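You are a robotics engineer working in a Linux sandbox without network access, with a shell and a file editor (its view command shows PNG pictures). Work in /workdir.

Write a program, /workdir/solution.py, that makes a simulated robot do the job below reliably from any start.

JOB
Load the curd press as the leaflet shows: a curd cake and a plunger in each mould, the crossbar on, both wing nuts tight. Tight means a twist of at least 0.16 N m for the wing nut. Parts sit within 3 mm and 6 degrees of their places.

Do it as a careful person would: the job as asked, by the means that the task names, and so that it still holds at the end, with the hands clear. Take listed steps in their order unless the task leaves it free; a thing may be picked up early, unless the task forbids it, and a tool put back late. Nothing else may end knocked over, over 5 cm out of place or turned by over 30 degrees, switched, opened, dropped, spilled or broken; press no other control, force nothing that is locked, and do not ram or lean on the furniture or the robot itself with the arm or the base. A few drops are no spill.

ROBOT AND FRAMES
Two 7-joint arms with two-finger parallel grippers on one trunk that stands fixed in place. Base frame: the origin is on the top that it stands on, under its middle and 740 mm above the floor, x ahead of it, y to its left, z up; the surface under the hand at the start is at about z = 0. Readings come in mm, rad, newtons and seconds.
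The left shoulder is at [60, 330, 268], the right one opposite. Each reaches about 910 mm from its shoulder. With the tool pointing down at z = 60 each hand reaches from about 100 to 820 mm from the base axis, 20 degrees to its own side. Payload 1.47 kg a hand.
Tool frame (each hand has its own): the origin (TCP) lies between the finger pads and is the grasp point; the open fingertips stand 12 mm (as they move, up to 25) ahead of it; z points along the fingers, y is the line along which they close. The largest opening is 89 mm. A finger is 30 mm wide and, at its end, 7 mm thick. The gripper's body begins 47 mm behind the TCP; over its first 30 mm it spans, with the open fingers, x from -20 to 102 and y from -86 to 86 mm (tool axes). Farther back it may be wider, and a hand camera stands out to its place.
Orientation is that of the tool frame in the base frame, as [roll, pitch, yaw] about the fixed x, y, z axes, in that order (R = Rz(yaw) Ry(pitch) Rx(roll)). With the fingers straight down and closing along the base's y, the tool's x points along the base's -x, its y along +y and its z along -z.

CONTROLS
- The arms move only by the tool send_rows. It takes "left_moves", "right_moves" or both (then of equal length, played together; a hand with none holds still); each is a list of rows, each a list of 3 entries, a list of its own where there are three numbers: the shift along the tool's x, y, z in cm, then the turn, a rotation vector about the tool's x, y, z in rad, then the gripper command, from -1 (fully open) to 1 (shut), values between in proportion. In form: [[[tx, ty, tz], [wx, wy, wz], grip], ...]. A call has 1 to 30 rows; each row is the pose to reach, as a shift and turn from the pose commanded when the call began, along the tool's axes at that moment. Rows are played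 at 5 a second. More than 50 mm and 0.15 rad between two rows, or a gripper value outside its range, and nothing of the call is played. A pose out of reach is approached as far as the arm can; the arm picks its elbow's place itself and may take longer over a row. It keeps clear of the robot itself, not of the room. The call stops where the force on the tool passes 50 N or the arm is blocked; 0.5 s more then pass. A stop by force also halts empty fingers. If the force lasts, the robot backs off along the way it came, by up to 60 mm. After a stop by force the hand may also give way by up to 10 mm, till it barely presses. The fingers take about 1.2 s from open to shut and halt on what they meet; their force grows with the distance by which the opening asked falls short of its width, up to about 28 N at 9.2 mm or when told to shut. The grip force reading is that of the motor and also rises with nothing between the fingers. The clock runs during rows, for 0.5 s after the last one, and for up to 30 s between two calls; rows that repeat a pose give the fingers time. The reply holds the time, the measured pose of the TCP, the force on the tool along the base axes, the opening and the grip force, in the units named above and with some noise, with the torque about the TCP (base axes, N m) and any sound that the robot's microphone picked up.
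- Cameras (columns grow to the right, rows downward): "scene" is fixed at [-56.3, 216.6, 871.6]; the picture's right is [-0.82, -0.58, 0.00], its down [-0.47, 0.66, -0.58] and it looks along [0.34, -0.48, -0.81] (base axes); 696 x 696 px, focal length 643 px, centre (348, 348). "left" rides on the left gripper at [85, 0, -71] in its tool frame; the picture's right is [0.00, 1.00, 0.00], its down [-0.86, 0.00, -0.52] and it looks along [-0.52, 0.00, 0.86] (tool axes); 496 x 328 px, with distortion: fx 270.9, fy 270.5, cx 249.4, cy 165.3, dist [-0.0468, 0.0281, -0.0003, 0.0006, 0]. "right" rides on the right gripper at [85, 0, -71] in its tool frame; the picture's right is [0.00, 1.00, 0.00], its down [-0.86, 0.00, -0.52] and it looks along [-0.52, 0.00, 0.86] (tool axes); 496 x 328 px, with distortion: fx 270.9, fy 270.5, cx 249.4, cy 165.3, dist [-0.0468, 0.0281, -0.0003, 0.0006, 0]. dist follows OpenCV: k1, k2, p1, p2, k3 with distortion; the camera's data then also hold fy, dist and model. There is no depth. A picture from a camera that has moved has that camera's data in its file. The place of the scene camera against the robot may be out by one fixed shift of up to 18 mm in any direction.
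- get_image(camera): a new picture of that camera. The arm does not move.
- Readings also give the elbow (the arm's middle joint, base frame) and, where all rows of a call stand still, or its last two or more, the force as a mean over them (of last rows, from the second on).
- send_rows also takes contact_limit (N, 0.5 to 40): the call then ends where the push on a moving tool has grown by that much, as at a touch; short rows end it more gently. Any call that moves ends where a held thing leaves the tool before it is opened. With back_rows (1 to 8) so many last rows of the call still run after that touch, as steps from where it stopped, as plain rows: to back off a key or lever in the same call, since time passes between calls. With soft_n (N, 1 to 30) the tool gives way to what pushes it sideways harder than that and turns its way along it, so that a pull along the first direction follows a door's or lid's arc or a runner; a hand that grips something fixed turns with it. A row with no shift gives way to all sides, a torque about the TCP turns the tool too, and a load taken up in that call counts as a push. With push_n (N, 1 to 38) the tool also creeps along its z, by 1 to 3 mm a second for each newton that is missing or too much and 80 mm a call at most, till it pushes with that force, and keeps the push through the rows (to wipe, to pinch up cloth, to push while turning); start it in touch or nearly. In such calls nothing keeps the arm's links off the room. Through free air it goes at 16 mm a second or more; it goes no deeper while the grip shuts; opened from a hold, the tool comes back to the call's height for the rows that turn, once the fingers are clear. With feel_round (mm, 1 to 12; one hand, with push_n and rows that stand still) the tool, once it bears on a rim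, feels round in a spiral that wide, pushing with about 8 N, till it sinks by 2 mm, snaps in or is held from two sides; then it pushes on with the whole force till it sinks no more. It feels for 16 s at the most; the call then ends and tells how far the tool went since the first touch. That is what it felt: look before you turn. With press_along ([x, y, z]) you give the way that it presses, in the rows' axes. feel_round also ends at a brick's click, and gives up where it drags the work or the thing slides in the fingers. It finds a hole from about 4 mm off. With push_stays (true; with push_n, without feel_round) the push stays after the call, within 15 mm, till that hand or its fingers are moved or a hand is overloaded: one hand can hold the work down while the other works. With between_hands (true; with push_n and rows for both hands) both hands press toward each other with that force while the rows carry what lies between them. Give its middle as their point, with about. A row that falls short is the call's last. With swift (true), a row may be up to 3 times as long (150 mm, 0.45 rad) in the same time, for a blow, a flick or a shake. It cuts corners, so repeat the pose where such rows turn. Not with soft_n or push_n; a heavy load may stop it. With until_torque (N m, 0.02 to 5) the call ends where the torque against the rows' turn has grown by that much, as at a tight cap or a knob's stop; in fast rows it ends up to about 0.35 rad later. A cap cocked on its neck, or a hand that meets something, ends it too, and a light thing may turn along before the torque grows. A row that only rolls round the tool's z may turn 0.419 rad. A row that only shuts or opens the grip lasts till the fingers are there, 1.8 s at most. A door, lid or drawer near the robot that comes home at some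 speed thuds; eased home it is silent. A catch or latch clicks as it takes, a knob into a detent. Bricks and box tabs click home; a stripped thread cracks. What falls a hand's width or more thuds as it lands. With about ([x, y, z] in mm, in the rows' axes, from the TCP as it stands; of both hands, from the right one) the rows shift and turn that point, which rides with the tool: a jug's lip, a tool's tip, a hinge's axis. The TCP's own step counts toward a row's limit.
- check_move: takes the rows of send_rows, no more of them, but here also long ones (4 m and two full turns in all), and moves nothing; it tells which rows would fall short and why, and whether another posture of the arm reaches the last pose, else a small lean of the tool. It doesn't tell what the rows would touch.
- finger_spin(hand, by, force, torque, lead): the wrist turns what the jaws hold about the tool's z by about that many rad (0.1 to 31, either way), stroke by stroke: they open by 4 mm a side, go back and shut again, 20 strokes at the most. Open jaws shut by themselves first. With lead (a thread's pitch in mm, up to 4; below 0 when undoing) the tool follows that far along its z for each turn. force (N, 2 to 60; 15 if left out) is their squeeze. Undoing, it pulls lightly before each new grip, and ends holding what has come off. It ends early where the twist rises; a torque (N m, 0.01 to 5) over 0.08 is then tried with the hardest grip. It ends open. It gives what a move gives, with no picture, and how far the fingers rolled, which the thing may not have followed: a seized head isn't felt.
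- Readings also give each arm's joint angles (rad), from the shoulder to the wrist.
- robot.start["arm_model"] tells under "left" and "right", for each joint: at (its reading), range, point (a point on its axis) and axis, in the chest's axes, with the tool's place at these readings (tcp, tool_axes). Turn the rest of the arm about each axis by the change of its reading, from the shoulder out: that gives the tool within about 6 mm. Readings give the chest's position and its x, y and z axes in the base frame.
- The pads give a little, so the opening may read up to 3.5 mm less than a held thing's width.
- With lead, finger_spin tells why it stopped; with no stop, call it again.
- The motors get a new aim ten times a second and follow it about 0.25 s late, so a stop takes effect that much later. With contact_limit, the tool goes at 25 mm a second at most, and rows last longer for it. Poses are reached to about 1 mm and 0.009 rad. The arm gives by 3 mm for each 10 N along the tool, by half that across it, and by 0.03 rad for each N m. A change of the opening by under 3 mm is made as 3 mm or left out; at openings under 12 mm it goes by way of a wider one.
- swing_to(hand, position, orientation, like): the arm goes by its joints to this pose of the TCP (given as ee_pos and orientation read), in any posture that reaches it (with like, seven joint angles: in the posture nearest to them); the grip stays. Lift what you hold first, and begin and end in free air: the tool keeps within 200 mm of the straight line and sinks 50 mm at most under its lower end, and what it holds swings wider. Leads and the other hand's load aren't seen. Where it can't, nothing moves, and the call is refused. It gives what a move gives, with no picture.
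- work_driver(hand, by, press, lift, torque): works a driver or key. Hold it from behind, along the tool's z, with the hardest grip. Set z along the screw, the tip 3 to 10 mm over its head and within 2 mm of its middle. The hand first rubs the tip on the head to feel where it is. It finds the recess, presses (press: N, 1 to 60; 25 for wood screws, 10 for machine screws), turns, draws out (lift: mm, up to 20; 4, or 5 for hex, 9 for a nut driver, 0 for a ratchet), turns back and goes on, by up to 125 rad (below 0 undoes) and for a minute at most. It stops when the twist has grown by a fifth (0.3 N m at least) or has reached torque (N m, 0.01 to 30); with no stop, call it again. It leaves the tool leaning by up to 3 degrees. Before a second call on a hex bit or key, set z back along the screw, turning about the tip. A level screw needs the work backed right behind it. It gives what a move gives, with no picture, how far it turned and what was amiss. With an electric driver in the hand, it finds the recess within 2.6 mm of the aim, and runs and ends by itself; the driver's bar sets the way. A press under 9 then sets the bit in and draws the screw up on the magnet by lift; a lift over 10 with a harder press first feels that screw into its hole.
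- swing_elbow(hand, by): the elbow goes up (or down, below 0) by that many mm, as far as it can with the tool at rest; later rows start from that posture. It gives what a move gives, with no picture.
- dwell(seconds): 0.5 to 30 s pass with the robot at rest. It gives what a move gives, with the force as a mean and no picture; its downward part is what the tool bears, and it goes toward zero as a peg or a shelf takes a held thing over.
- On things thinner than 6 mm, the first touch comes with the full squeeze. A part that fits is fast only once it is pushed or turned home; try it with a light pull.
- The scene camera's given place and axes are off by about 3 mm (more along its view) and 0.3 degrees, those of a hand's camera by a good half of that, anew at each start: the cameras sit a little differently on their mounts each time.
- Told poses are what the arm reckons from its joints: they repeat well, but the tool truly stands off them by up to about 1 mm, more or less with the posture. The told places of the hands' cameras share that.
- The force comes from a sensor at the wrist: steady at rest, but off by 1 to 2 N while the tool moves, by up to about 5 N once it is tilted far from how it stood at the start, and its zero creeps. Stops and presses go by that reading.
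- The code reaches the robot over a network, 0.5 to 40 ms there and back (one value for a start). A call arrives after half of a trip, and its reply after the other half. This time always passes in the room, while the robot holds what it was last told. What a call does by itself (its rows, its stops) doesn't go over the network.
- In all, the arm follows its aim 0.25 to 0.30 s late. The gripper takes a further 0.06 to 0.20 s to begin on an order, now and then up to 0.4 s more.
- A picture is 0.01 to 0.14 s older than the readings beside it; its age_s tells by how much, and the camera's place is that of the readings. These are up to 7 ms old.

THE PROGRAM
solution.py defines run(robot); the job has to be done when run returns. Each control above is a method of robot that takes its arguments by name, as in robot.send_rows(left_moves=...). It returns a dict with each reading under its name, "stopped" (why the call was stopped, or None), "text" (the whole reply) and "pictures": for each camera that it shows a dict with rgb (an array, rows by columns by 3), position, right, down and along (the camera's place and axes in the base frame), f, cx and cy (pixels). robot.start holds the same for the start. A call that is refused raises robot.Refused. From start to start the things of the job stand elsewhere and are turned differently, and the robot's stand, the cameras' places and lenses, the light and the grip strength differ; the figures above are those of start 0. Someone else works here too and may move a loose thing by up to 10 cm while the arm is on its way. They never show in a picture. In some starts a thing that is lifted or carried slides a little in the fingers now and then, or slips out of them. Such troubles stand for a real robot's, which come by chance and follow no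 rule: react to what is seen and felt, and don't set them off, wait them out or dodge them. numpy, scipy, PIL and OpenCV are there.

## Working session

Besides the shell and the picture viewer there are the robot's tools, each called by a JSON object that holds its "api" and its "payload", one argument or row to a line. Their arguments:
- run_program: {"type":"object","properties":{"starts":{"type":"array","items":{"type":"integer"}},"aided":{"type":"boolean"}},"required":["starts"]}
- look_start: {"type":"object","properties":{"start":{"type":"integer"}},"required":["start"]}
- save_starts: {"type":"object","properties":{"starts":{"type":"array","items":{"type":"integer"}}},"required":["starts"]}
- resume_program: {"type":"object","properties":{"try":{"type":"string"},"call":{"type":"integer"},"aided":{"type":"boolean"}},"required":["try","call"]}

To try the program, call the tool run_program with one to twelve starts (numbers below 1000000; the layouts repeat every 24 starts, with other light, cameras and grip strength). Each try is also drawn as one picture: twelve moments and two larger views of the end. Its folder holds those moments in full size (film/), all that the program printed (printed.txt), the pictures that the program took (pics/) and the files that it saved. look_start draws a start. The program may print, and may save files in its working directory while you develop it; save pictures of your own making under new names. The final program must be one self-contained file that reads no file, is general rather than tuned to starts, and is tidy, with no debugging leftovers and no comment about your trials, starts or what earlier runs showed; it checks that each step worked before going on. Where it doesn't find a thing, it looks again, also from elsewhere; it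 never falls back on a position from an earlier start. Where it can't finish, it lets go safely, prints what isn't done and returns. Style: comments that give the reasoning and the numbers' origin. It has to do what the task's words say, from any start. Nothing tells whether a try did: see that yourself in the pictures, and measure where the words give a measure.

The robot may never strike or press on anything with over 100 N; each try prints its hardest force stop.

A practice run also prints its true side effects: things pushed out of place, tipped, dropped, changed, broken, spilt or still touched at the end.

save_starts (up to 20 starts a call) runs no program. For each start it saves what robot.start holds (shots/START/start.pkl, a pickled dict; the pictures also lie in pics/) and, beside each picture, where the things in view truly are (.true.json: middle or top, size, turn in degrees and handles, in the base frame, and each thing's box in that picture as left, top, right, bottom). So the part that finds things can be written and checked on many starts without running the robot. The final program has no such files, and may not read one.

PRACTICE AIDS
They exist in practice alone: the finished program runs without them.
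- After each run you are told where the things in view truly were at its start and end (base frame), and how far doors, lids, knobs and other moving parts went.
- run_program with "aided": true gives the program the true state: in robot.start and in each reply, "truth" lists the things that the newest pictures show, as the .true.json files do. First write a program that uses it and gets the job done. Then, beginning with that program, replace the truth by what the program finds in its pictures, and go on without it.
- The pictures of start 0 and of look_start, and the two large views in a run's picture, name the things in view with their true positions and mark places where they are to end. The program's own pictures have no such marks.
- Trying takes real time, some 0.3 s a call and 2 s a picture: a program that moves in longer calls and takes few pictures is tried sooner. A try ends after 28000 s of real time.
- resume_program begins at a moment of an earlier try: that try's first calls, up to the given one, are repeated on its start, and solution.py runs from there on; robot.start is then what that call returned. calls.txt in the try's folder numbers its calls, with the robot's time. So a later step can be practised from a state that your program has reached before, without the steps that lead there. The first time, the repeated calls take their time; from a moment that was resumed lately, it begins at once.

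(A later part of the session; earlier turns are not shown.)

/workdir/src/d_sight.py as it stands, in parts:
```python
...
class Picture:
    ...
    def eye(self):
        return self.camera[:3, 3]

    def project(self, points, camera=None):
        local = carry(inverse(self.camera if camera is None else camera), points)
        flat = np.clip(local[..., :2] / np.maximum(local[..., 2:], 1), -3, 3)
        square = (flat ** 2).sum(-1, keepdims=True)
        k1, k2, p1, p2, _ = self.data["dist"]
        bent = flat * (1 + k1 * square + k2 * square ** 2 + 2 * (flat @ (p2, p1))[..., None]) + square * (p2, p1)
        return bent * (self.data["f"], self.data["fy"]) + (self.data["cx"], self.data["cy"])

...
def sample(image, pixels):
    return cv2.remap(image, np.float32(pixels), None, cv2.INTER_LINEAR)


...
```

```bash
cd /workdir; cat src/c_things.py src/d_sight.py
```

```text
# ---------------------------------------------------------------- the things and the hand as shapes

class Solid:
    """A block, rod or tube that stands upright in pose, for gaps and lines of sight."""

    def __init__(self, pose, half_x, half_y, bottom, top, is_round=False, bore=0):
        self.back = inverse(pose @ frame((0, 0, (bottom + top) / 2)))
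        self.half, self.is_round, self.bore = np.array([half_x, half_y, (top - bottom) / 2]), is_round, bore

    def distance(self, points):
        local = carry(self.back, points)
        out = abs(local) - self.half
        if self.is_round:
            radius = np.hypot(local[..., 0], local[..., 1])
            wall = np.maximum(radius - self.half[0], self.bore - radius if self.bore else -np.inf)
            out = np.stack([wall, out[..., 2]], -1)
        return np.linalg.norm(np.maximum(out, 0), axis=-1) + np.minimum(out.max(-1), 0)

    def hides(self, points, eye):
        """Whether it lies between each point and the eye. It is shrunk so that it just clears its own edges."""
        shrink = 0.15 - np.minimum(self.distance(points), 0)[:, None]
        half, start = self.half - shrink, carry(self.back, points)
        ray = carry(self.back, eye) - start + 1e-9
        cuts = (np.stack([-half, half]) - start) / ray
        enter, leave = np.maximum(cuts.min(0).max(1), 0), np.minimum(cuts.max(0).min(1), 1)
        if self.is_round:
            square = (ray[:, :2] ** 2).sum(1)
            nearest = -(start * ray)[:, :2].sum(1) / square
            miss = ((start + nearest[:, None] * ray)[:, :2] ** 2).sum(1)
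            chord = np.sqrt(np.maximum(half[:, 0] ** 2 - miss, 0) / square)
            enter, leave = np.maximum(enter, nearest - chord), np.minimum(leave, nearest + chord)
            widest = miss + square * np.maximum((enter - nearest) ** 2, (leave - nearest) ** 2)
            leave = np.where(widest < (self.bore + 0.15) ** 2, 0, leave)
        return enter < leave


def block(half_x, half_y, bottom, top, x=0):
    return x, (half_x, half_y, bottom, top)


def rod(radius, bottom, top, x=0, bore=0):
    return x, (radius, radius, bottom, top, True, bore)


def ring(radius, z, x=0, weight=1.0, bevel=0):
    """An edge is a function that gives its corners as seen from the eye, and a weight for how sharp it is.

    A rounded rim (bevel is its radius, below 0 for a lower rim) shows where it turns away from the eye.
    """
    out = turn_about(2, np.linspace(0, 2 * np.pi, 73))[:, :, 0]

    def corners(eye):
        core = (x, 0, z - bevel) + (radius - abs(bevel)) * out
        view = eye - core
        return core + unit(abs(bevel * view[:, 2:]) * out + bevel * abs((view * out).sum(1, keepdims=True)) * UP) * abs(bevel)
    return corners, weight


def path(corners, weight=1.0):
    return (lambda eye: np.array(corners, float)), weight


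def oblong(half_x, half_y, z, weight=1.0):
    return path([(half_x * i, half_y * j, z) for i, j in ((1, 1), (-1, 1), (-1, -1), (1, -1), (1, 1))], weight)


def flanks(low, high, x=0, weight=1.0):
    """The two lines where a rod or cone, given by (radius, z) at its ends, turns away from the eye."""
    def corners(eye, side):
        slope = (high[0] - low[0]) / (high[1] - low[1])
        reach = (low[0] + slope * (eye[2] - low[1])) / np.hypot(eye[0] - x, eye[1])
        angle = np.arctan2(eye[1], eye[0] - x) + side * np.arccos(np.clip(reach, -1, 1))
        return np.array([(x + r * np.cos(angle), r * np.sin(angle), z) for r, z in (low, high)])
    return [(functools.partial(corners, side=side), weight) for side in (1, -1)]


TRAY_TOP, SEAT_X, POST_X, POST_TOP = 26, 43, 100, 150
HEIGHT = {"mould": 62, "cake": 42, "plunger": 52, "bar": 18, "nut": 21}
WING = np.array([(9.5, 0, 2.8), (15.8, 0, 5), (20.9, 0, 13), (19.6, 0, 20.8), (13, 0, 20.8), (7.6, 0, 11.6)])

# Each thing in its own frame (the middle of its foot, z up), as measured in the hand cameras' pictures.
SOLIDS = {
    "press": [block(125, 60, 0, 22), block(86, 51, 22, TRAY_TOP), rod(4, 22, POST_TOP, POST_X), rod(4, 22, POST_TOP, -POST_X)],
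    "mould": [rod(30, 0, 62, bore=27)],
    "cake": [rod(25, 0, 42)],
    "plunger": [rod(26, 0, 9.6), rod(11.4, 9.6, 52)],
    "bar": [block(120, 16, 0, 18)],
    "nut": [rod(9.5, 0, 11), block(4, 1.6, 8, 21, 17), block(4, 1.6, 8, 21, -17)]}
EDGES = {
    "press": [oblong(124.6, 59.5, 21.7), oblong(124.2, 59.2, 1.5, 0.3), oblong(83.6, 49.6, 30.2),
              *[edge for end in (1, -1) for edge in (ring(32, 28.4, end * SEAT_X, 0.4), ring(3, 149.7, end * POST_X, 2),
                                                     *flanks((3.85, 28), (3.85, 149), end * POST_X))]],
    "mould": [ring(29.9, 61.7), ring(26.75, 61.7), ring(30, 0, weight=0.3), *flanks((29.7, 0), (29.7, 62), weight=0.6)],
    "cake": [ring(25, 42, bevel=3), ring(25, 0, weight=0.6, bevel=-3), *flanks((25, 3), (25, 39))],
    "plunger": [ring(26, 9.6, bevel=1), ring(26, 0, weight=0.5, bevel=-1), ring(11.4, 52, bevel=1.5), ring(11.4, 9.4),
                *flanks((11.4, 10), (11.4, 50))],
    "bar": [oblong(119.9, 15.9, 18), oblong(119.8, 15.75, 0.2), ring(4.5, 18, POST_X, 3), ring(4.5, 18, -POST_X, 3)],
    "nut": [ring(4, 11.1, weight=2), ring(8, 11.1), ring(9.5, 0), *flanks((9.3, 0), (7.8, 11), weight=0.5),
            *[path(WING * (end, 1, 1) + (0, face, 0), 0.5) for end in (1, -1) for face in (1.6, -1.6)]]}


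class Thing:
    def __init__(self, kind, pose):
        self.kind, self.pose = kind, pose

    def solids(self):
        return [Solid(self.pose @ frame((x, 0, 0)), *shape) for x, shape in SOLIDS[self.kind]]

    def outline(self, eye, spacing):
        """Points along its edges, as far as it doesn't hide them itself: places and directions (own frame), weights."""
        own_eye, found = carry(inverse(self.pose), eye), []
        for index, (corners, weight) in enumerate(EDGES[self.kind]):
            corners = corners(own_eye)
            steps = np.diff(corners, axis=0)
            ends = np.cumsum(np.linalg.norm(steps, axis=1))
            count = max(int(ends[-1] / spacing), 2 * min(len(steps), 6))
            along = (np.arange(count) + 0.5) * ends[-1] / count
            piece = np.searchsorted(ends, along)
            ways = unit(steps[piece])
            found.append(np.c_[corners[piece + 1] - (ends[piece] - along)[:, None] * ways, ways, np.full(count, weight), np.full(count, index)])
        found = np.vstack(found)
        return found[~hidden(carry(self.pose, found[:, :3]), eye, self.solids())]


def hidden(points, eye, solids):
    return np.any([np.zeros(len(points), bool)] + [solid.hides(points, eye) for solid in solids], 0)


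def solids_of(things):
    return [solid for thing in things for solid in thing.solids()]


def fingertip(opening):
    """How far the fingertips stand ahead of the TCP: they swing on 50 mm links, from 12 (open) to 25."""
    return np.sqrt(50 ** 2 - ((opening - 22) / 2) ** 2) - 25


def skin(xs, ys, zs):
    """Points on a box's faces, 8 mm apart at most."""
    axes = [np.linspace(a, b, int((b - a) / 8) + 2) for a, b in (xs, ys, zs)]
    points = np.stack(np.meshgrid(*axes), -1).reshape(-1, 3)
    return points[((points == points.min(0)) | (points == points.max(0))).any(1)]


def finger_parts(opening):
    """The fingers' tips, shanks and links in tool axes, as measured in pictures of the hand."""
    half, tip = opening / 2, fingertip(opening)
    knuckle = np.array([0, np.interp(opening, (0, 56, 89), (46, 70, 79)), np.interp(opening, (0, 56, 89), (-40, -52, -66))])
    parts = [skin((-15, 15), (half, half + 7), (tip - 10, tip)), skin((-15, 15), (half, half + 12), (tip - 45, tip - 10)),
             np.vstack([skin((-10, 10), (-7, 7), (-7, 7)) + centre for centre in np.linspace([0, half + 8, tip - 44], knuckle, 4)])]
    return parts + [part * (1, -1, 1) for part in parts]


# The rest of the hand: palm, body, the box on its back, the camera and its bracket.
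HAND_SKIN = np.vstack([skin((-22, 31), (-51, 51), (-55, -47)), skin((-31, 36), (-50, 50), (-100, -80)),
                       skin((-57, -32), (-16, 16), (-100, -80)), np.linspace((38, 0, -113), (80, 0, -87), 8),
                       skin((-13, 13), (-12, 12), (-13, 13)) @ turn([0, -0.54, 0]).T + (92, 0, -81)])


def least_gap(points, poses, obstacles):
    """The least gap between points that ride through the poses and the obstacles."""
    points = np.concatenate([carry(pose, points) for pose in poses])
    return min([solid.distance(points).min() for solid in obstacles], default=np.inf)


def hand_gap(poses, opening, obstacles):
    return least_gap(np.vstack([HAND_SKIN, *finger_parts(opening)]), poses, obstacles)


# ---------------------------------------------------------------- measuring things in pictures

class Picture:
    """One picture of a hand camera. mount corrects the camera's told place and is shared by all its pictures."""

    def __init__(self, data, mount, tool, opening, spheres):
        self.data, self.mount, self.tool = data, mount, tool
        self.told = frame(data["position"], Rotation.from_matrix(np.c_[data["right"], data["down"], data["along"]]).as_matrix())
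        self.colour = cv2.GaussianBlur(np.asarray(data["rgb"], np.float32), (0, 0), 0.6)
        # Slopes as a share of the local brightness, so that an edge counts the same in light and in shade.
        level = cv2.GaussianBlur(self.colour.mean(2), (0, 0), 3)[..., None] + 25
        self.slope = [cv2.Scharr(self.colour, cv2.CV_32F, *order, scale=1 / 32) / level for order in ((1, 0), (0, 1))]
        self.clear = self.mask(opening, spheres)

    @property
    def camera(self):
        return self.told @ frame(self.mount[:3], turn(self.mount[3:]))

    @property
    def eye(self):
        return self.camera[:3, 3]

    def project(self, points, camera=None):
        local = carry(inverse(self.camera if camera is None else camera), points)
        flat = np.clip(local[..., :2] / np.maximum(local[..., 2:], 1), -3, 3)
        square = (flat ** 2).sum(-1, keepdims=True)
        k1, k2, p1, p2, _ = self.data["dist"]
        bent = flat * (1 + k1 * square + k2 * square ** 2 + 2 * (flat @ (p2, p1))[..., None]) + square * (p2, p1)
        return bent * (self.data["f"], self.data["fy"]) + (self.data["cx"], self.data["cy"])

    def mask(self, opening, spheres):
        """1 where the picture shows the room, 0 on the fingers, the arms and the picture's border."""
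        clear = np.ones(self.colour.shape[:2], np.uint8)
        for part in finger_parts(opening):
            cv2.fillConvexPoly(clear, cv2.convexHull(np.int32(self.project(carry(self.tool, part)))), 0)
        for *centre, radius in spheres:
            way = centre - self.eye
            if way @ self.camera[:3, 2] > 0.5 * np.linalg.norm(way) > 0.6 * radius:
                across = unit(np.cross(way, self.camera[:3, 0]))
                rim = centre + radius * (turn(np.outer(np.arange(12) * np.pi / 6, unit(way))) @ across)
                cv2.fillConvexPoly(clear, cv2.convexHull(np.int32(self.project(rim))), 0)
        return np.float32(cv2.erode(clear, np.ones((7, 7), np.uint8), borderValue=0))

    def shows(self, points):
        return sample(self.clear, self.project(points)[None])[0] > 0.99


def sample(image, pixels):
    return cv2.remap(image, np.float32(pixels), None, cv2.INTER_LINEAR)


def nudged(pose, by):
    return pose @ frame(by[:3], turn(by[3:]))


FAINT_EDGE = 0.03     # a slope per pixel, as a share of the brightness, that stands well out of the grain
PROFILE_STEP = 0.5    # pixels


class Trace:
    """A thing's outline laid on one picture, with the strength of edges to either side of each of its points."""

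    def __init__(self, thing, picture, others, reach):
        self.picture, eye = picture, picture.eye
        scale = np.linalg.norm(thing.pose[:3, 3] - eye) / picture.data["f"]
        outline = thing.outline(eye, 3 * scale)
        points = carry(thing.pose, outline[:, :3])
        seen = picture.shows(points) & ~hidden(points, eye, others)
        self.share = seen.mean()
        outline, points = outline[seen], points[seen]
        self.points, self.weight, self.index = outline[:, :3], outline[:, 6], outline[:, 7]
        if not len(points):
            return
        self.pixels = picture.project(points)
        way = unit(picture.project(carry(thing.pose, outline[:, :3] + 0.1 * outline[:, 3:6])) - self.pixels)
        self.normal = way[:, ::-1] * (1, -1)
        self.offsets = np.arange(-int(reach / scale) - 4, int(reach / scale) + 4.1, PROFILE_STEP)
        spots = self.pixels[:, None] + self.offsets[:, None] * self.normal[:, None]
        slope = np.stack([sum(sample(image, spots + k * way[:, None]) for k in (-1, 0, 1)) / 3 for image in picture.slope], -1)
        across, along = (np.sqrt((np.einsum("nscd,nd->nsc", slope, v) ** 2).mean(-1)) for v in (self.normal, way))
        # Only a peak of the slope that runs with the outline is an edge; a parabola gives its place.
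        before, after = np.roll(across, 1, 1), np.roll(across, -1, 1)
        peak = (across > before) & (across >= after) & (sample(picture.clear, spots) > 0.99)
        peak[:, [0, -1]] = False
        self.strength = peak * np.tanh(np.maximum(across - 1.5 * along, 0) / FAINT_EDGE) ** 2
        self.steepness = across
        self.place = self.offsets + PROFILE_STEP * peak * (after - before) / (2 * (2 * across - before - after) + 1e-9)

    def shift(self, pose, mount_by=np.zeros(6)):
        """How far each point moves along its normal with the thing at pose."""
        pixels = self.picture.project(carry(pose, self.points), nudged(self.picture.camera, mount_by))
        return ((pixels - self.pixels) * self.normal).sum(1)

    def support(self, shifts, blur):
        """For rows of shifts, the weighted sum of edge strength that the outline then lies on."""
        kernel = np.exp(-0.5 * ((self.offsets[:, None] - self.offsets) / blur) ** 2)
        spread = np.tanh(1.5 * self.strength @ kernel)
        column = np.clip(np.rint((shifts - self.offsets[0]) / PROFILE_STEP), 0, len(self.offsets) - 1).astype(int)
        return spread[np.arange(len(self.points)), column] @ self.weight

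    def match(self, shift, blur):
        """The offset to the likeliest edge for each point, and the trust in it."""
        off = self.place - shift[:, None]
        trust = self.strength * np.exp(-0.5 * (off / blur) ** 2)
        best = (trust * np.sqrt(self.steepness)).argmax(1)[:, None]
        return np.take_along_axis(off, best, 1)[:, 0], np.take_along_axis(trust, best, 1)[:, 0]


def measure(thing, pictures, spread, others=(), mount_spread=None):
    """Moves thing.pose to where its outline lies on the pictures' edges, and returns the share of it that does.

    spread is how far off the pose may be (shifts, then turns, about its own axes). With mount_spread the
    camera's mount is corrected as well; that takes pictures from several sides.
    """
    spread = np.r_[spread, np.zeros(6) if mount_spread is None else mount_spread]
    size = max(abs(x) + max(shape[:4]) for x, shape in SOLIDS[thing.kind])
    random, first, found, share = np.random.default_rng(0), thing.pose, np.zeros(12), 0
    for reach in (2 * max(spread[:3]) + size * max(spread[3:6]), 1.5):
        traces = [trace for trace in (Trace(thing, p, others, reach) for p in pictures) if len(trace.points) > 8]
        if not traces:
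            return 0
        # The unknowns count in units of their spread, so their prior is the unit matrix.
        slopes = [np.transpose([trace.shift(nudged(thing.pose, by[:6]), by[6:]) for by in np.diag(spread) / 100]) * 100
                  for trace in traces]
        step = np.zeros(12)
        for width in (1, 0.4, 0.16) if reach != 1.5 else ():
            tries = step + width * random.normal(size=(600, 12)) * (np.arange(12) < 6) * (np.arange(600) > 0)[:, None]
            scores = sum(trace.support(tries @ slope.T, 0.7 + 0.3 * width * np.sqrt((slope[:, :6] ** 2).sum(1).mean()))
                         for trace, slope in zip(traces, slopes))
            step = tries[(scores / (scores.max() + 1e-9) - 0.005 * (tries ** 2).sum(1)).argmax()]
        slope, weight = np.vstack(slopes), np.concatenate([trace.weight for trace in traces])
        for blur in (2, 1.5, 1.2, 1, 0.8, 0.8):
            off, trust = np.hstack([trace.match(s @ step, blur) for trace, s in zip(traces, slopes)])
            pull = slope.T * (trust * weight)
            step = step + np.linalg.solve(pull @ slope + np.eye(12), pull @ off - found - step)
        found, share = found + step, trust @ weight / weight.sum()
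        thing.pose = nudged(first, (found * spread)[:6])
        pictures[0].mount += (step * spread)[6:]
    return share
```

```bash
cd /workdir; cat src/f_motion.py; cat w/dev.py w/vis.py w/build.py w/rec.py
```

```text
# ---------------------------------------------------------------- moving the arms

SIDES = ("left", "right")
WIDE_OPEN = 89.6      # the opening that the command -1 stands for; it is linear down to 0 at +1
OWN_GAP = 20          # the robot halts a row at about this gap in the sphere model
CRUISE_FLOOR = 170    # between places, hands and loads stay above the press's posts (150 high)
UNSEEN_FLOOR = 300    # and elbows stay above whatever stands round the work place


class Trouble(Exception):
    """A step did not work out; it may be tried again."""


class Motion:
    """Sends the arms about, and keeps the latest readings."""

    def __init__(self, robot):
        self.robot = robot
        self.now = dict(robot.start)
        self.arms = {side: Arm(side, robot.start) for side in SIDES}
        self.aim = {side: self.pose(side) for side in SIDES}     # the poses last commanded
        self.opening = {side: WIDE_OPEN for side in SIDES}
        self.load = {side: np.zeros((0, 4)) for side in SIDES}   # spheres round what is held, in tool axes
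        self.tall = []                                           # solids that stand above the cruise floor
        self.random = np.random.default_rng(0)

    def call(self, control, **arguments):
        reply = getattr(self.robot, control)(**arguments)
        self.now.update(reply)
        return reply

    def pose(self, side):
        return frame(self.now[side + "_ee_pos"], Rotation.from_euler("xyz", self.now[side + "_orientation"]).as_matrix())

    def joints(self, side):
        return np.array(self.now[side + "_joint angles"], float)

    def width(self, side):
        return self.now[side + "_gripper_width"]

    def force(self, side):
        return np.array(self.now[side + "_contact_force"], float)

    # ---- rows

    def rows(self, side, poses):
        back = inverse(self.aim[side])
        grip = float(np.clip(1 - 2 * self.opening[side] / WIDE_OPEN, -1, 1))
        return [[((back @ pose)[:3, 3] / 10).tolist(), Rotation.from_matrix((back @ pose)[:3, :3]).as_rotvec().tolist(), grip]
                for pose in poses]

    def play(self, side, poses, **options):
        reply = self.call("send_rows", **{side + "_moves": self.rows(side, poses)}, **options)
        strayed = reply["stopped"] or "push_n" in options or "soft_n" in options
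        arrived = np.linalg.norm(self.pose(side)[:3, 3] - poses[-1][:3, 3]) < 4
        self.aim[side] = poses[-1] if arrived and not strayed else self.pose(side)
        return reply

    def in_reach(self, side, poses):
        return "short" not in self.robot.check_move(**{side + "_moves": self.rows(side, poses)})["text"]

    def line(self, side, goal, stride=20, **options):
        """Go straight to goal, by stride mm a row."""
        poses = between(self.aim[side], goal, stride)
        for first in range(0, len(poses), 30):
            reply = self.play(side, poses[first:first + 30], **options)
            if reply["stopped"]:
                break
        return reply

    def go(self, side, goal, stride=20):
        """A straight move through free air, which has to arrive."""
        reply = self.line(side, goal, stride)
        if reply["stopped"] or np.linalg.norm(self.pose(side)[:3, 3] - goal[:3, 3]) > 3:
            raise Trouble(f"the {side} hand did not get through ({reply['stopped'] or 'out of reach'})")

    def settle(self, side, goal):
        """As go, and then take out what the arm fell short by."""
        for _ in range(3):
            self.go(side, goal)
            miss = inverse(goal) @ self.pose(side)
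            if np.linalg.norm(miss[:3, 3]) < 0.25 and Rotation.from_matrix(miss[:3, :3]).magnitude() < 0.002:
                break

    def grip(self, side, opening):
        self.opening[side] = min(opening, WIDE_OPEN)
        return self.play(side, [self.aim[side]])

    # ---- swings

    def slack(self, side, q, cruising=True):
        """By how much the postures q beat the wanted gaps; below 0 they don't."""
        arm, other = self.arms[side], SIDES[side == "left"]
        spheres = arm.spheres(q)
        bottom = spheres[..., 2] - spheres[..., 3]
        outer = spheres[:, arm.link >= 7]
        if cruising and len(self.load[side]):
            tools = arm.tool(q)
            held = np.einsum("nij,sj->nsi", tools[:, :3, :3], self.load[side][:, :3]) + tools[:, None, :3, 3]
            held = np.concatenate([held, np.broadcast_to(self.load[side][:, 3:], held.shape[:2] + (1,))], -1)
            outer = np.concatenate([outer, held], 1)
        checked = np.concatenate([spheres[:, (arm.link >= 3) & (arm.link < 7)], outer[:, :None if cruising else 0]], 1)
        gaps = [arm.own_gap(spheres) - OWN_GAP, 500 * (arm.stop_gap(q) - 0.04),
                gap_between(spheres[:, arm.link >= 3], self.arms[other].spheres(self.joints(other))[0]) - OWN_GAP,
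                bottom[:, (arm.link == 3) | (arm.link == 4)].min(1) - UNSEEN_FLOOR,
                (checked[..., 2] - checked[..., 3]).min(1) - CRUISE_FLOOR + (0 if cruising else 30)]
        if cruising:
            gaps.append(gap_between(outer, spheres[:, arm.link <= 2]) - OWN_GAP)
            gaps.append(gap_between(outer, MAST) - OWN_GAP)
        gaps += [(solid.distance(checked[..., :3]) - checked[..., 3]).min(1) - 25 for solid in self.tall]
        return np.minimum.reduce(gaps)

    def hop_is_clear(self, side, a, b, least):
        q = np.linspace(a, b, int(abs(b - a).max() / 0.06) + 2)
        return self.slack(side, q[len(q) // 2][None])[0] >= least and self.slack(side, q).min() >= least

    def route(self, side, goal):
        """Postures that lead to goal by straight hops in joint space: two trees that grow toward each other."""
        arm, start = self.arms[side], self.joints(side)
        least = min(0, self.slack(side, np.array([start, goal])).min()) - 2
        if self.hop_is_clear(side, start, goal, least):
            return [goal]
        trees = [[[start]], [[goal]]]
        for attempt in range(1500):
            grown, other = trees[attempt % 2], trees[1 - attempt % 2]
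            aim = start + self.random.random(7) * (goal - start) + self.random.normal(0, 0.25 + attempt / 1000, 7)
            aim = np.clip(aim, arm.low + 0.1, arm.high - 0.1)
            branch = min(grown, key=lambda path: np.linalg.norm(path[-1] - aim))
            aim = branch[-1] + (aim - branch[-1]) * min(1, 1.0 / np.linalg.norm(aim - branch[-1]))
            if not self.hop_is_clear(side, branch[-1], aim, least):
                continue
            grown.append(branch + [aim])
            partner = min(other, key=lambda path: np.linalg.norm(path[-1] - aim))
            if self.hop_is_clear(side, aim, partner[-1], least):
                path = (grown[-1] + partner[::-1])[::-1 if attempt % 2 else 1]
                short, at = [], 0
                while at < len(path) - 1:
                    at = next(i for i in range(len(path) - 1, at, -1)
                              if i == at + 1 or self.hop_is_clear(side, path[at], path[i], least))
                    short.append(path[at])
                return short
        raise Trouble(f"no clear way for the {side} arm")

    def swing(self, side, goal):
        """Take the arm to the posture goal, in hops short enough for swing_to to go straight."""
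        for corner in self.route(side, goal):
            start = self.joints(side)
            for q in np.linspace(start, corner, int(abs(corner - start).max() / 1.2) + 2)[1:]:
                pose = self.arms[side].tool(q)[0]
                try:
                    reply = self.call("swing_to", hand=side, position=pose[:3, 3].tolist(), like=q.tolist(),
                                      orientation=Rotation.from_matrix(pose[:3, :3]).as_euler("xyz").tolist())
                except self.robot.Refused as refusal:
                    raise Trouble(f"the {side} arm would not swing ({refusal})")
                self.aim[side] = self.pose(side) if reply["stopped"] else pose
                if reply["stopped"]:
                    raise Trouble(f"the {side} arm was stopped ({reply['stopped']})")

    def ways(self, side, poses):
        """The postures at poses[0] from which rows get through all of poses, with a cost for tight ones."""
        arm = self.arms[side]
        q = arm.postures(poses[-1], 0.12)
        if len(q):
            q = q[self.slack(side, q, len(poses) == 1) >= 0]
        if not len(q):
            return q, np.zeros(0)
        path, arrived = arm.follow(q, poses[::-1])
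        slack = np.minimum.reduce([self.slack(side, postures, False) for postures in path] + [self.slack(side, path[-1])])
        good = arrived & (slack >= 0)
        room = np.min([arm.own_gap(arm.spheres(postures)) for postures in path[[0, -1]]], 0) - OWN_GAP
        cost = np.maximum(0, 25 - room) / 8 + 8 * np.maximum(0, 0.3 - arm.stop_gap(path).min(0))
        return path[-1][good], cost[good]


def between(start, goal, stride):
    """Poses on the straight way to goal, at most stride mm and 0.1 rad apart."""
    step = inverse(start) @ goal
    rotvec = Rotation.from_matrix(step[:3, :3]).as_rotvec()
    count = int(max(np.linalg.norm(step[:3, 3]) / stride, np.linalg.norm(rotvec) / 0.1)) + 1
    return [start @ frame(step[:3, 3] * k / count, turn(rotvec * k / count)) for k in range(1, count + 1)]


def effort(a, b):
    """The joint motion between postures; the last joint's counts less, as it only rolls the hand."""
    return np.linalg.norm((a - b) * [1, 1, 1, 1, 1, 1, 0.5], axis=-1)
import sys,re,time; sys.path.insert(0,'/workdir/w')
from lib import *
from rec import Rec
np.set_printoptions(precision=2,suppress=True,linewidth=200)
def reach(M,side,posesets):
    best=None
    for poses in posesets:
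        q,c=M.ways(side,poses)
        if len(q):
            c=c+effort(q,M.joints(side)); i=c.argmin()
            if best is None or c[i]<best[0]: best=(c[i],q[i],poses)
    if best is None: print('unreachable',side,posesets[0][-1][:3,3]); return None
    try: M.swing(side,best[1])
    except Trouble as e: print(e); return None
    return best[2]
def view(c,yaw,lean):
    R=pointing_down((0,0,0),yaw)[:3,:3]@turn([0,lean,0])
    return frame(np.array(c)-R@[85,0,-71],R)
def park(M,side):
    return reach(M,side,[[pointing_down((250,330 if side=='left' else -620,400),yw)] for yw in (0,np.pi/2,np.pi,-np.pi/2)])
def tip(w): return np.sqrt(2500-((w-22)/2)**2)-25
def park(M,side,zone=None):
    arm=M.arms[side]; best=None
    zone=np.array([[x,y,z,60] for x in (200,320) for y in (-370,-250,-100,50) for z in (150,270,400)]) if zone is None else zone
    for bearing in np.radians([0,30,60,85]):
        b=bearing*(1 if side=='left' else -1)
        for yw in (0,np.pi/2,np.pi,-np.pi/2):
            p=arm.shoulder+[330*np.cos(b),330*np.sin(b),160]
            q,c=M.ways(side,[pointing_down(p,yw)])
            if not len(q): continue
            S=arm.spheres(q); g=gap_between(S[:,arm.link>=2],zone)
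            c=c+0.5*effort(q,M.joints(side))+np.maximum(0,45-g)/5; i=c.argmin()
            if best is None or c[i]<best[0]: best=(c[i],q[i],g[i])
    print('park',side,best); M.swing(side,best[1])
def show(M,side,tag=''):
    n=M.now; print(tag,n['clock'],M.pose(side)[:3,3],'F',M.force(side),'M',n[side+'_moment'],'w',M.width(side),'ff',n[side+'_finger_force'],n['stopped'],[l for l in n['text'].split('\n') if not re.match('left_|right_|chest|clock|left joints|right joints',l)])
def truth(robot,name,side=None):
    return [TT(t) for t in truth0(robot,name,side)]
class TT(dict):
    def __repr__(s): return f"{s['name'].split()[-1]}{s['centre']}y{s['yaw']}t{s['tilt']}z{s['foot_top_z']}"
def truth0(robot,name,side=None):
    if side: robot.get_image(camera=side)
    return [t for t in robot.truth if name in t['name']]
KIND={'base':'press','mould':'mould','cake':'cake','plunger':'plunger','crossbar':'bar','nut':'nut'}
def tsolids(T,skip=None):
    out=[]
    for t in T:
        k=KIND.get(t['name'].split()[-1])
        if k and (skip is None or np.linalg.norm(np.array(t['centre'][:2])-skip[:2])>15): out+=solids(k,standing(t['centre'][:2]+[t['foot_top_z'][0]],np.radians(t['yaw'])))
    return out
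def col(p,yaws,zs,obst=(),w=89,m=6):
    L=[[pointing_down((p[0],p[1],z),yw) for z in zs] for yw in yaws]
    g=[hand_gap(between(l[0],l[-1],15),w,obst) for l in L]
    print('gaps',np.round(g)); return [l for l,x in zip(L,g) if x>m]
ALL=np.radians(np.arange(0,360,30))
def plan(M,side,picks,places,paired=False):
    A=[M.ways(side,p) for p in picks]; Bp=[M.ways(side,p) for p in places]; best=None
    for i,(qa,ca) in enumerate(A):
        for j,(qb,cb) in enumerate(Bp):
            if len(qa) and len(qb) and (not paired or paired(i,j)):
                c=(ca+0.4*effort(qa,M.joints(side)))[:,None]+cb[None]+effort(qa[:,None],qb[None])
                a,b=np.unravel_index(c.argmin(),c.shape)
                if best is None or c[a,b]<best[0]: best=(c[a,b],qa[a],picks[i],qb[b],places[j])
    print('plan',best[0],best[1],best[3]); return best[1:]
def short(M,side,tag=''):
    n=M.now; print(tag,n['clock'],M.pose(side)[:3,3],'F',M.force(side),'M',n[side+'_moment'],'w',M.width(side),'ff',n[side+'_finger_force'],[l[:230] for l in n['text'].split('\n') if not re.match('left_|right_|chest|clock|left joints|right joints',l)])
show=short
class Still:
    def __init__(s,path,n=None):
        from rec import load
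        s.start={}
        for _,_,r,_ in load(path)[:n]: s.start.update(r)
import sys; sys.path.insert(0,'/workdir/w')
from lib import *
from rec import load
from rect import tile
np.set_printoptions(precision=2,suppress=True,linewidth=200)
KIND={'base':'press','mould':'mould','cake':'cake','plunger':'plunger','crossbar':'bar','nut':'nut'}
class S: pass
def shots(path,mounts=None):
    out=[]; now={}; mounts=mounts or {s:np.zeros(6) for s in SIDES}; arms=None; known=[]
    for i,(n,kw,r,tag) in enumerate(load('/workdir/runs/'+path)):
        now.update({k:v for k,v in r.items()})
        if arms is None: arms={s:Arm(s,now) for s in SIDES}
        if n=='get_image' and kw['camera']!='scene':
            s=kw['camera']; tool=frame(now[s+'_ee_pos'],Rotation.from_euler('xyz',now[s+'_orientation']).as_matrix())
            sp=np.vstack([arms[a].spheres(now[a+'_joint angles'])[0][arms[a].link<(7 if a==s else 8)] for a in SIDES])
            p=Picture(r['pictures'][s],mounts[s],tool,now[s+'_gripper_width'],sp); p.side=s; p.call=i; p.tag=tag; p.q=np.array(now[s+'_joint angles']); p.width=now[s+'_gripper_width']
            p.truth=r.get('truth') or []; p.things=[]
            for t in p.truth:
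                k=KIND.get(t['name'].split()[-1])
                if k:
                    th=Thing(k,standing(t['centre'][:2]+[t['centre'][2]-HEIGHT.get(k,150)/2 if t['tilt'] else t['foot_top_z'][0]],np.radians(t['yaw']))); th.tilt=t['tilt']; p.things.append(th)
            out.append(p)
    return out
def draw(p,things,S=3,crop=None,others=None,maxw=620):
    im=cv2.resize(p.data['rgb'][...,::-1].copy(),None,fx=S,fy=S,interpolation=cv2.INTER_CUBIC); allp=[]
    for t in things:
        tr=Trace(t,p,solids_of([o for o in (others or things) if o is not t]),1)
        if not len(tr.points): continue
        off,trust=tr.match(np.zeros(len(tr.points)),0.8); allp.append(tr.pixels)
        for px,w in zip(tr.pixels,trust): cv2.circle(im,tuple(np.int32(((px+.5)*S-.5)*16)),16,(0,255,0) if w>.5 else (0,0,255),-1,cv2.LINE_AA,4)
    if crop and allp:
        a=np.vstack(allp); lo=np.maximum(a.min(0)-crop,0)*S; hi=(a.max(0)+crop)*S; im=im[int(lo[1]):int(hi[1]),int(lo[0]):int(hi[0])]
    if im.shape[1]>maxw: im=cv2.resize(im,None,fx=maxw/im.shape[1],fy=maxw/im.shape[1],interpolation=cv2.INTER_AREA)
    return im
import glob,sys
src=''.join(open(f).read() for f in sorted(glob.glob('/workdir/src/*.py')))
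open('/workdir/w/lib.py','w').write(src)
if len(sys.argv)>1 and sys.argv[1]=='final': open('/workdir/solution.py','w').write(src)
import pickle, time, numpy as np
class Rec:
    """dev wrapper: logs every call and reply"""
    def __init__(self, robot):
        self._r=robot; self.start=robot.start; self.Refused=robot.Refused; self.f=open('log.pkl','wb'); self.n=0
        self.truth=robot.start.get('truth'); self.tag=''
        pickle.dump(('start',{},dict(robot.start),''),self.f)
    def __getattr__(self,name):
        def call(**kw):
            self.n+=1
            try: r=getattr(self._r,name)(**kw)
            except self.Refused as e:
                pickle.dump((name,kw,{'refused':str(e)},self.tag),self.f); self.f.flush(); raise
            if r.get('truth') is not None: self.truth=r['truth']
            pickle.dump((name,kw,r,self.tag),self.f); self.f.flush()
            return r
        return call
def load(path):
    out=[]
    with open(path+'/log.pkl','rb') as f:
        while True:
            try: out.append(pickle.load(f))
            except EOFError: return out
```

```bash
cd /workdir; cat w/dims.py w/rect.py w/sheet.py w/lg.py; ls runs; ls shots; cat shots/1/pics/000_scene.true.json | head -c 3500
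```

```text
from vis import *
import lib, scipy.sparse as sp, scipy.sparse.linalg as sl, sys, pickle
RUNS=['008_start9','009_start1','009_start7','009_start16','012_start1','015_start1','016_start1','017_start1','019_start1','020_start1']+sys.argv[2:]
kinds=sys.argv[1].split(',')
M={}; obs=[]; things={}
for r in RUNS:
    st=r.split('_')[1]; m=M.setdefault(st,{s:np.zeros(6) for s in SIDES})
    for p in shots(r,m):
        p.own=np.zeros(6); p.key=(st,p.side); p.told0=p.told.copy()
        for t in p.things:
            d=np.linalg.norm(t.pose[:3,3]-p.eye)
            if d>420 or t.tilt: continue
            held=np.linalg.norm(t.pose[:2,3]-p.tool[:2,3])<40 and p.tool[2,3]-t.pose[2,3]<70
            if held and t.kind=='cake': continue
            key=(st,t.kind,*t.pose[:3,3].round(),p.call if held else 0)
            th=things.setdefault(key,t); th.first=getattr(th,'first',t.pose.copy()); th.by=np.zeros(6); th.held=held
            obs.append((p,th,solids_of([o for o in p.things if o is not t])))
print(len(obs),len(things))
def fields(kind,idx,pts):
    c=EDGES[kind][int(idx)][0](np.array([300,200,300.])); n=len(c); z=np.tile([0,0,1.],(len(pts),1)); sx=np.sign(pts[:,:1])*[1,0,0]
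    if n==73:
        cx=c[:-1,0].mean(); return {'r':unit((pts-[cx,0,0])*[1,1,0]),'z':z,**({'x':sx} if abs(cx)>1 else {})},f'ring{c[0,0]-cx:.1f}@{c[0,2]:.1f}'
    if n==5: return {'x':sx,'y':np.sign(pts[:,1:2])*[0,1,0],'z':z},f'obl{c[0]}'
    if n==2:
        cx=np.sign(c[0,0])*100 if kind=='press' else 0; return {'r':unit((pts-[cx,0,0])*[1,1,0]),**({'x':sx} if cx else {})},f'flank{c[0,2]:.0f}-{c[1,2]:.0f}'
    return {'x':sx,'z':z},'path'
D={}
for it,blur in enumerate((2,1.5,1.2,1,0.8,0.8)):
    cols={}; prior=[]; cur=[]; rows=[]; stat={}
    def col(key,sig,val):
        if key not in cols: cols[key]=len(prior); prior.extend(sig); cur.extend(val)
        return cols[key]+np.arange(len(sig))
    R=[];C=[];V=[];b=[];n0=0
    for p,t,oth in obs:
        tr=Trace(t,p,oth,3)
        if len(tr.points)<10: continue
        n=len(tr.points); J=[]; cc=[]
        J+=[tr.shift(nudged(t.pose,e*1e-4))*1e4 for e in np.eye(6)]; cc+=list(col(id(t),[.4,.4,.4,.02,.02,.02] if t.held else [.35,.35,.05,1e-4,1e-4,.006],t.by))
        Jm=[tr.shift(t.pose,e*1e-4)*1e4 for e in np.eye(6)]
        J+=Jm; cc+=list(col(p.key,[1.5]*3+[.003]*3,p.mount)); J+=Jm; cc+=list(col(id(p),[.3]*3+[.001]*3,p.own))
        base=np.zeros(n); names={}
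        for idx in np.unique(tr.index):
            F,name=fields(t.kind,idx,tr.points); m=tr.index==idx; names[idx]=name
            for k,f in F.items():
                s=((p.project(carry(t.pose,tr.points+0.01*f))-tr.pixels)*tr.normal).sum(1)*100*m
                key=(t.kind,name,k); J.append(s); cc+=list(col(key,[1.5],[D.get(key,0)])); base+=s*D.get(key,0)
        off,trust=tr.match(base,blur); w=np.sqrt(trust*tr.weight)
        sc=np.linalg.norm(t.pose[:3,3]-p.eye)/270
        for idx,name in names.items():
            m=tr.index==idx; s=stat.setdefault((t.kind,name),[0,0,0]); s[0]+=m.sum(); s[1]+=trust[m].sum(); s[2]+=(trust*off**2)[m].sum()
        J=np.array(J).T*w[:,None]; R.append(np.repeat(np.arange(n)+n0,len(cc))); C.append(np.tile(cc,n)); V.append(J.ravel()); b.append(off*w); n0+=n
    prior=np.array(prior); A=sp.csr_matrix((np.concatenate(V),(np.concatenate(R),np.concatenate(C))),shape=(n0,len(prior)))@sp.diags(prior)
    x=sl.spsolve((A.T@A+sp.eye(len(prior))).tocsc(),A.T@np.concatenate(b)-np.array(cur)/prior)*prior
    for k,i in cols.items():
        if isinstance(k,tuple) and len(k)==3: D[k]=D.get(k,0)+x[i]
        elif isinstance(k,tuple): M[k[0]][k[1]]+=x[i:i+6]
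    for t in things.values():
        if id(t) in cols: t.by+=x[cols[id(t)]:][:6]; t.pose=nudged(t.first,t.by)
    for p in {id(o[0]):o[0] for o in obs}.values():
        if id(p) in cols: p.own+=x[cols[id(p)]:][:6]; p.told=nudged(p.told0,p.own)
for (k,name),s in stat.items():
    if k in kinds or 'all' in kinds: print(k,name,f'n{s[0]} share {s[1]/s[0]:.2f} rms {np.sqrt(s[2]/max(s[1],1e-9)):.2f}',{q[2]:round(float(v),2) for q,v in D.items() if q[:2]==(k,name)})
for st in M: print(st,[M[st][s]*[1,1,1,1e3,1e3,1e3] for s in SIDES])
print('own',np.std([o[0].own for o in obs],0)*[1,1,1,1e3,1e3,1e3])
import sys,cv2; sys.path.insert(0,'/workdir/w')
from lib import *
from sheet import pics
def rect(p,o,u,v,ru,rv,S=3,grid=10):
    U,V=np.meshgrid(np.arange(*ru,1/S),np.arange(*rv,1/S))
    P=o+U[...,None]*u+V[...,None]*v-p['position']
    x=P@p['right']/(P@p['along']); y=P@p['down']/(P@p['along']); r2=x*x+y*y; k=1+p['dist'][0]*r2+p['dist'][1]*r2*r2
    im=cv2.remap(p['rgb'][...,::-1].copy(),(p['cx']+p['f']*x*k).astype('f4'),(p['cy']+p['fy']*y*k).astype('f4'),cv2.INTER_CUBIC)
    o2=im.copy()
    for a in range(-400,400,grid):
        if ru[0]<=a<ru[1]:
            cv2.line(o2,(int((a-ru[0])*S),0),(int((a-ru[0])*S),2000),(0,255,0) if a else (0,0,255),1)
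        if rv[0]<=a<rv[1]: cv2.line(o2,(0,int((a-rv[0])*S)),(2000,int((a-rv[0])*S)),(0,255,0) if a else (0,0,255),1)
    im=cv2.addWeighted(im,0.65,o2,0.35,0)
    for a in range(-400,400,2*grid):
        if ru[0]<=a<ru[1]: cv2.putText(im,str(a),(int((a-ru[0])*S),12),0,0.4,(0,0,255))
        if rv[0]<=a<rv[1]: cv2.putText(im,str(a),(0,int((a-rv[0])*S)),0,0.4,(0,0,255))
    return im
def tile(ims,W=1900,name='/workdir/w/a.png'):
    x=y=h=0; pos=[]
    for im in ims:
        if x+im.shape[1]>W: x=0;y+=h;h=0
        pos.append((x,y)); x+=im.shape[1]; h=max(h,im.shape[0])
    out=np.zeros((y+h,max(p[0]+i.shape[1] for p,i in zip(pos,ims)),3),'u1')
    for (x,y),im in zip(pos,ims): out[y:y+im.shape[0],x:x+im.shape[1]]=im
    cv2.imwrite(name,out)
if __name__=='__main__':
    P=[p[3] for p in pics('runs/009_start7')]
    B=standing((187,164,0),np.radians(23)); X,Y,Z=B[:3,:3].T; o=B[:3,3]
    ims=[rect(P[23],o+20*Z,X,Y,(-140,140),(-75,75),3.3),rect(P[23],o,X,-Z,(-140,140),(-160,0),3.3)]
    B=standing((218,390,10),np.radians(-89)); X,Y,Z=B[:3,:3].T; o=B[:3,3]
    ims+=[rect(P[21],o,X,-Z,(-30,30),(-35,15),8,5),rect(P[21],o+11*Z,X,Y,(-30,30),(-25,25),8,5)]
    B=standing((158,421,36),np.radians(-89)); X,Y,Z=B[:3,:3].T; o=B[:3,3]
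    ims+=[rect(P[18],o,X,Y,(-135,135),(-50,50),3.3)]
    B=standing((312,-148,10),0); o=B[:3,3]; d=unit((o-P[33]['position'])*[1,1,0]); X=np.cross(d,Z)
    ims+=[rect(P[33],o,X,-Z,(-40,40),(-90,50),3.3),rect(P[33],o+8*Z,X,d,(-40,40),(-50,90),3.3),rect(P[33],o+52*Z,X,d,(-40,40),(-90,50),3.3)]
    B=standing((312,-50,10),0); o=B[:3,3]; d=unit((o-P[31]['position'])*[1,1,0]); X=np.cross(d,Z)
    ims+=[rect(P[31],o+62*Z,X,d,(-40,40),(-70,40),4.5)]
    B=standing((274,464,10),0); o=B[:3,3]; d=unit((o-P[15]['position'])*[1,1,0]); X=np.cross(d,Z)
    ims+=[rect(P[15],o+42*Z,X,d,(-40,40),(-70,40),4.5)]
    tile(ims)
import sys,cv2,numpy as np; sys.path.insert(0,'/workdir/w')
from rec import load
import glob
def pics(path):
    out=[]
    for i,(n,kw,r,tag) in enumerate(load(path)):
        if n=='get_image':
            for c,p in r['pictures'].items(): out.append((i,tag,c,p))
    return out
if __name__=='__main__':
    P=pics(sys.argv[1]); 
    if len(sys.argv)>2: P=[P[int(i)] for i in sys.argv[2].split(',')]
    S=float(sys.argv[3]) if len(sys.argv)>3 else 1
    n=int(4/S); ims=[]
    for k,(i,tag,c,p) in enumerate(P):
        im=cv2.resize(p['rgb'][...,::-1],(int(496*S),int(328*S)),interpolation=cv2.INTER_CUBIC); cv2.putText(im,f'{k} #{i} {tag} {c}',(3,14),0,0.5,(0,255,255),1); ims.append(im)
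    while len(ims)%n: ims.append(ims[0]*0)
    cv2.imwrite('/workdir/w/a.png',np.vstack([np.hstack(ims[i:i+n]) for i in range(0,len(ims),n)]))
import sys,re,glob; sys.path.insert(0,'/workdir/w')
from rec import load
import numpy as np
d=sys.argv[1]; a=int(sys.argv[2]); b=int(sys.argv[3]) if len(sys.argv)>3 else 10**6
for i,(n,kw,r,tag) in enumerate(load(d)):
    if not a<=i<=b: continue
    s='left' if 'left_moves' in kw or kw.get('hand')=='left' or kw.get('camera')=='left' else 'right' if n!='dwell' else s0
    s0=s
    k={x:v for x,v in kw.items() if 'moves' not in x and x not in('like','position','orientation','hand')}
    if n=='send_rows': rows=kw[s+'_moves']; k['rows']=(len(rows),np.round(rows[-1][0],2).tolist(),np.round(rows[-1][1],2).tolist(),round((1-rows[-1][2])*44.8,1))
    if 'clock' in r: print(i,tag,n,s,k,r['clock'],r[s+'_ee_pos'],'F',r[s+'_contact_force'],'M',r[s+'_moment'],'w',r[s+'_gripper_width'],r[s+'_finger_force'],(r['stopped'] or '')[:110],[l[:200] for l in r['text'].split('\n') if not re.match('left_|right_|chest|clock|left joints|right joints|stopped',l)] or '')
    else: print(i,tag,n,s,k,r.get('text',r.get('refused'))[:150])
003_start13
004_start0
005_start24
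006_start0
007_start1
008_start9
009_start1
009_start16
009_start7
010_start1
011_start1
012_start1
013_start1
014_start1
015_start1
016_start1
017_start1
018_start1
019_start1
020_start1
021_start1
022_start1
023_start1
024_start1
025_start1
026_start1
0
1
10
11
12
13
14
16
17
18
19
2
20
21
22
23
3
4
5
6
7
8
9
{"time_s": 0.0, "things": [{"name": "curd press base", "centre": [225.0, -255.0, 75.0], "size": [250.0, 120.0, 150.0], "yaw": -90.0, "tilt": 0, "foot_top_z": [0.0, 150.0], "box": [302, 257, 458, 447]}, {"name": "slotted curd mould", "centre": [218.0, -450.0, 41.0], "size": [60.0, 60.0, 62.0], "yaw": 0.0, "tilt": 0, "foot_top_z": [10.0, 72.0], "box": [431, 235, 465, 288]}, {"name": "curd cake", "centre": [332.0, -84.0, 31.0], "size": [50.0, 50.0, 42.0], "yaw": 167.0, "tilt": 0, "foot_top_z": [10.0, 52.0], "box": [235, 386, 274, 429]}, {"name": "wooden plunger", "centre": [218.0, -548.0, 36.0], "size": [52.0, 51.0, 52.0], "yaw": 0.0, "tilt": 0, "foot_top_z": [10.0, 62.0]}, {"name": "slotted curd mould", "centre": [321.0, -429.0, 41.0], "size": [60.0, 60.0, 62.0], "yaw": -97.0, "tilt": 0, "foot_top_z": [10.0, 72.0], "box": [370, 215, 409, 269]}, {"name": "curd cake", "centre": [295.0, 68.0, 31.0], "size": [50.0, 50.0, 42.0], "yaw": 48.0, "tilt": 0, "foot_top_z": [10.0, 52.0], "box": [186, 488, 229, 533]}, {"name": "wooden plunger", "centre": [312.0, -548.0, 36.0], "size": [52.0, 51.0, 52.0], "yaw": 0.0, "tilt": 0, "foot_top_z": [10.0, 62.0], "box": [414, 183, 445, 220]}, {"name": "press crossbar", "centre": [157.0, 17.0, 27.0], "size": [240.0, 32.0, 18.0], "yaw": -89.0, "tilt": 0, "foot_top_z": [18.0, 36.0], "box": [252, 453, 375, 629]}, {"name": "wing nut", "centre": [221.0, 74.0, 21.0], "size": [42.0, 19.0, 21.0], "yaw": -122.0, "tilt": 0, "foot_top_z": [10.0, 31.0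], "box": [235, 538, 267, 557]}, {"name": "wing nut", "centre": [218.0, -13.0, 21.0], "size": [42.0, 19.0, 21.0], "yaw": -89.0, "tilt": 0, "foot_top_z": [10.0, 31.0], "box": [282, 478, 302, 507]}, {"name": "curd press leaflet", "centre": [516.0, -255.0, 133.0], "size": [420.0, 193.0, 265.0], "yaw": -92.0, "tilt": 0, "foot_top_z": [0.0, 265.0], "box": [88, 53, 351, 404]}, {"name": "cream dairy board", "centre": [233.0, 19.0, 9.0], "size": [205.0, 240.0, 18.0], "yaw": -179.0, "tilt": 0, "foot_top_z": [0.0, 18.0], "box": [154, 413, 380, 635]}, {"name": "red painted board", "centre": [265.0, -500.0, 5.0], "size": [190.0, 180.0, 10.0], "yaw": 0.0, "tilt": 0, "foot_top_z": [0.0, 10.0], "box": [362, 183, 476, 306]}]}
```

View /workdir/start0/pics/000_scene.png

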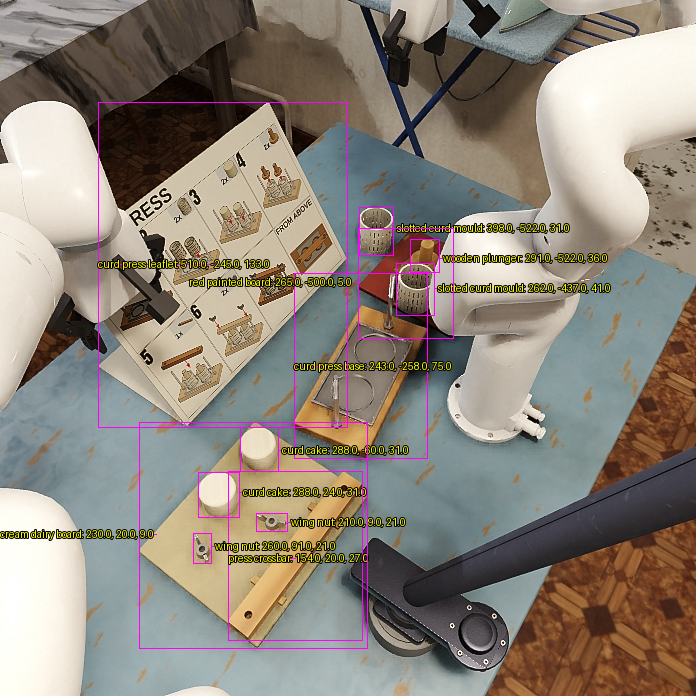

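```bash
cd /workdir; python3 - <<'E'
import re
p='src/c_things.py'; s=open(p).read()
s=s.replace('''        """Whether it lies between each point and the eye. It is shrunk so that it just clears its own edges."""''','''        """Whether it lies between each point and the eye. It is shrunk so that it just clears its own edges,
        and a ray that only cuts a corner doesn't count, as rims are rounded by up to 3 mm."""''')
s=s.replace("        return enter < leave\n","        return (leave - enter) * np.linalg.norm(ray, axis=1) > 3.1\n")
s=s.replace("/ np.hypot(eye[0] - x, eye[1])","/ (np.hypot(eye[0] - x, eye[1]) + 1e-9)")
open(p,'w').write(s)
p='src/d_sight.py'; s=open(p).read()
s=s.replace('''        return sample(self.clear, self.project(points)[None])[0] > 0.99''','''        return ndimage.map_coordinates(self.clear, self.project(points).T[::-1], order=1) > 0.99''')
open(p,'w').write(s)
E
python3 w/build.py; cd w; python3 dims.py cake,plunger,nut,mould,bar,press
```

```text
885 97
press obl[124.6  59.5  21.7] n10252 share 0.84 rms 0.34 {'x': 0.05, 'y': -0.01, 'z': 0.03}
press obl[124.2  59.2   1.5] n2728 share 0.59 rms 0.63 {'x': 0.26, 'y': 0.09, 'z': 0.38}
press obl[83.6 49.6 30.2] n7320 share 0.83 rms 0.37 {'x': -0.02, 'y': 0.02, 'z': -0.05}
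press ring32.0@28.4 n4148 share 0.69 rms 0.50 {'r': -0.11, 'z': 0.74, 'x': 0.02}
press ring3.0@149.7 n586 share 0.55 rms 0.50 {'r': 0.06, 'z': -0.2, 'x': 0.11}
press flank28-149 n4139 share 0.65 rms 0.41 {'r': -0.03, 'x': 0.02}
plunger ring25.7@9.3 n2178 share 0.76 rms 0.34 {'r': 0.18, 'z': 0.39}
plunger ring25.7@0.3 n1005 share 0.58 rms 0.56 {'r': -0.32, 'z': -0.1}
plunger ring10.9@51.6 n1042 share 0.66 rms 0.43 {'r': 0.11, 'z': -0.5}
plunger ring11.4@9.4 n810 share 0.61 rms 0.33 {'r': 0.02, 'z': 0.13}
plunger flank10-50 n1155 share 0.68 rms 0.30 {'r': -0.03}
cake ring24.0@41.2 n2390 share 0.72 rms 0.36 {'r': -0.14, 'z': -0.39}
cake ring24.2@0.9 n1074 share 0.74 rms 0.37 {'r': -0.04, 'z': 0.71}
cake flank3-39 n1129 share 0.68 rms 0.41 {'r': -0.02}
mould ring29.9@61.7 n4764 share 0.75 rms 0.34 {'r': -0.02, 'z': -0.01}
mould ring26.8@61.7 n4288 share 0.83 rms 0.32 {'r': -0.01, 'z': -0.02}
mould ring30.0@0.0 n2750 share 0.64 rms 0.54 {'r': -0.05, 'z': -0.12}
mould flank0-62 n3578 share 0.66 rms 0.44 {'r': 0.0}
bar obl[119.9  15.9  18. ] n10063 share 0.88 rms 0.25 {'x': 0.05, 'y': 0.04, 'z': 0.13}
bar obl[119.8   15.75   0.2 ] n4690 share 0.85 rms 0.27 {'x': -0.01, 'y': -0.02, 'z': 0.08}
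bar ring4.5@18.0 n1286 share 0.85 rms 0.33 {'r': -0.03, 'z': 0.22, 'x': 0.01}
nut ring4.0@11.1 n1534 share 0.90 rms 0.30 {'r': 0.02, 'z': 0.1}
nut ring8.0@11.1 n2341 share 0.74 rms 0.31 {'r': 0.03, 'z': -0.0}
nut ring9.5@0.0 n1434 share 0.58 rms 0.33 {'r': 0.01, 'z': 0.04}
nut flank0-11 n634 share 0.45 rms 0.49 {'r': 0.04}
nut path n6174 share 0.44 rms 0.50 {'x': 0.03, 'z': 0.07}
start9 [array([-0.97, -1.42,  0.75, -4.73,  2.17, -1.27]), array([-2.49,  0.79,  2.55, -3.4 ,  2.78,  4.72])]
start1 [array([-0.27,  0.33, -0.49,  0.51, -2.55,  7.87]), array([ 0.76, -0.93,  2.97, -1.25, -2.78,  3.55])]
start7 [array([-1.06,  1.18,  1.49, -1.87,  3.07,  0.79]), array([-0.23, -0.71,  1.18, -3.58,  0.32,  2.9 ])]
start16 [array([-1.9 ,  0.72, -0.21,  0.45,  0.01,  1.19]), array([0., 0., 0., 0., 0., 0.])]
own [0.26 0.23 0.32 0.8  0.76 0.71]
```

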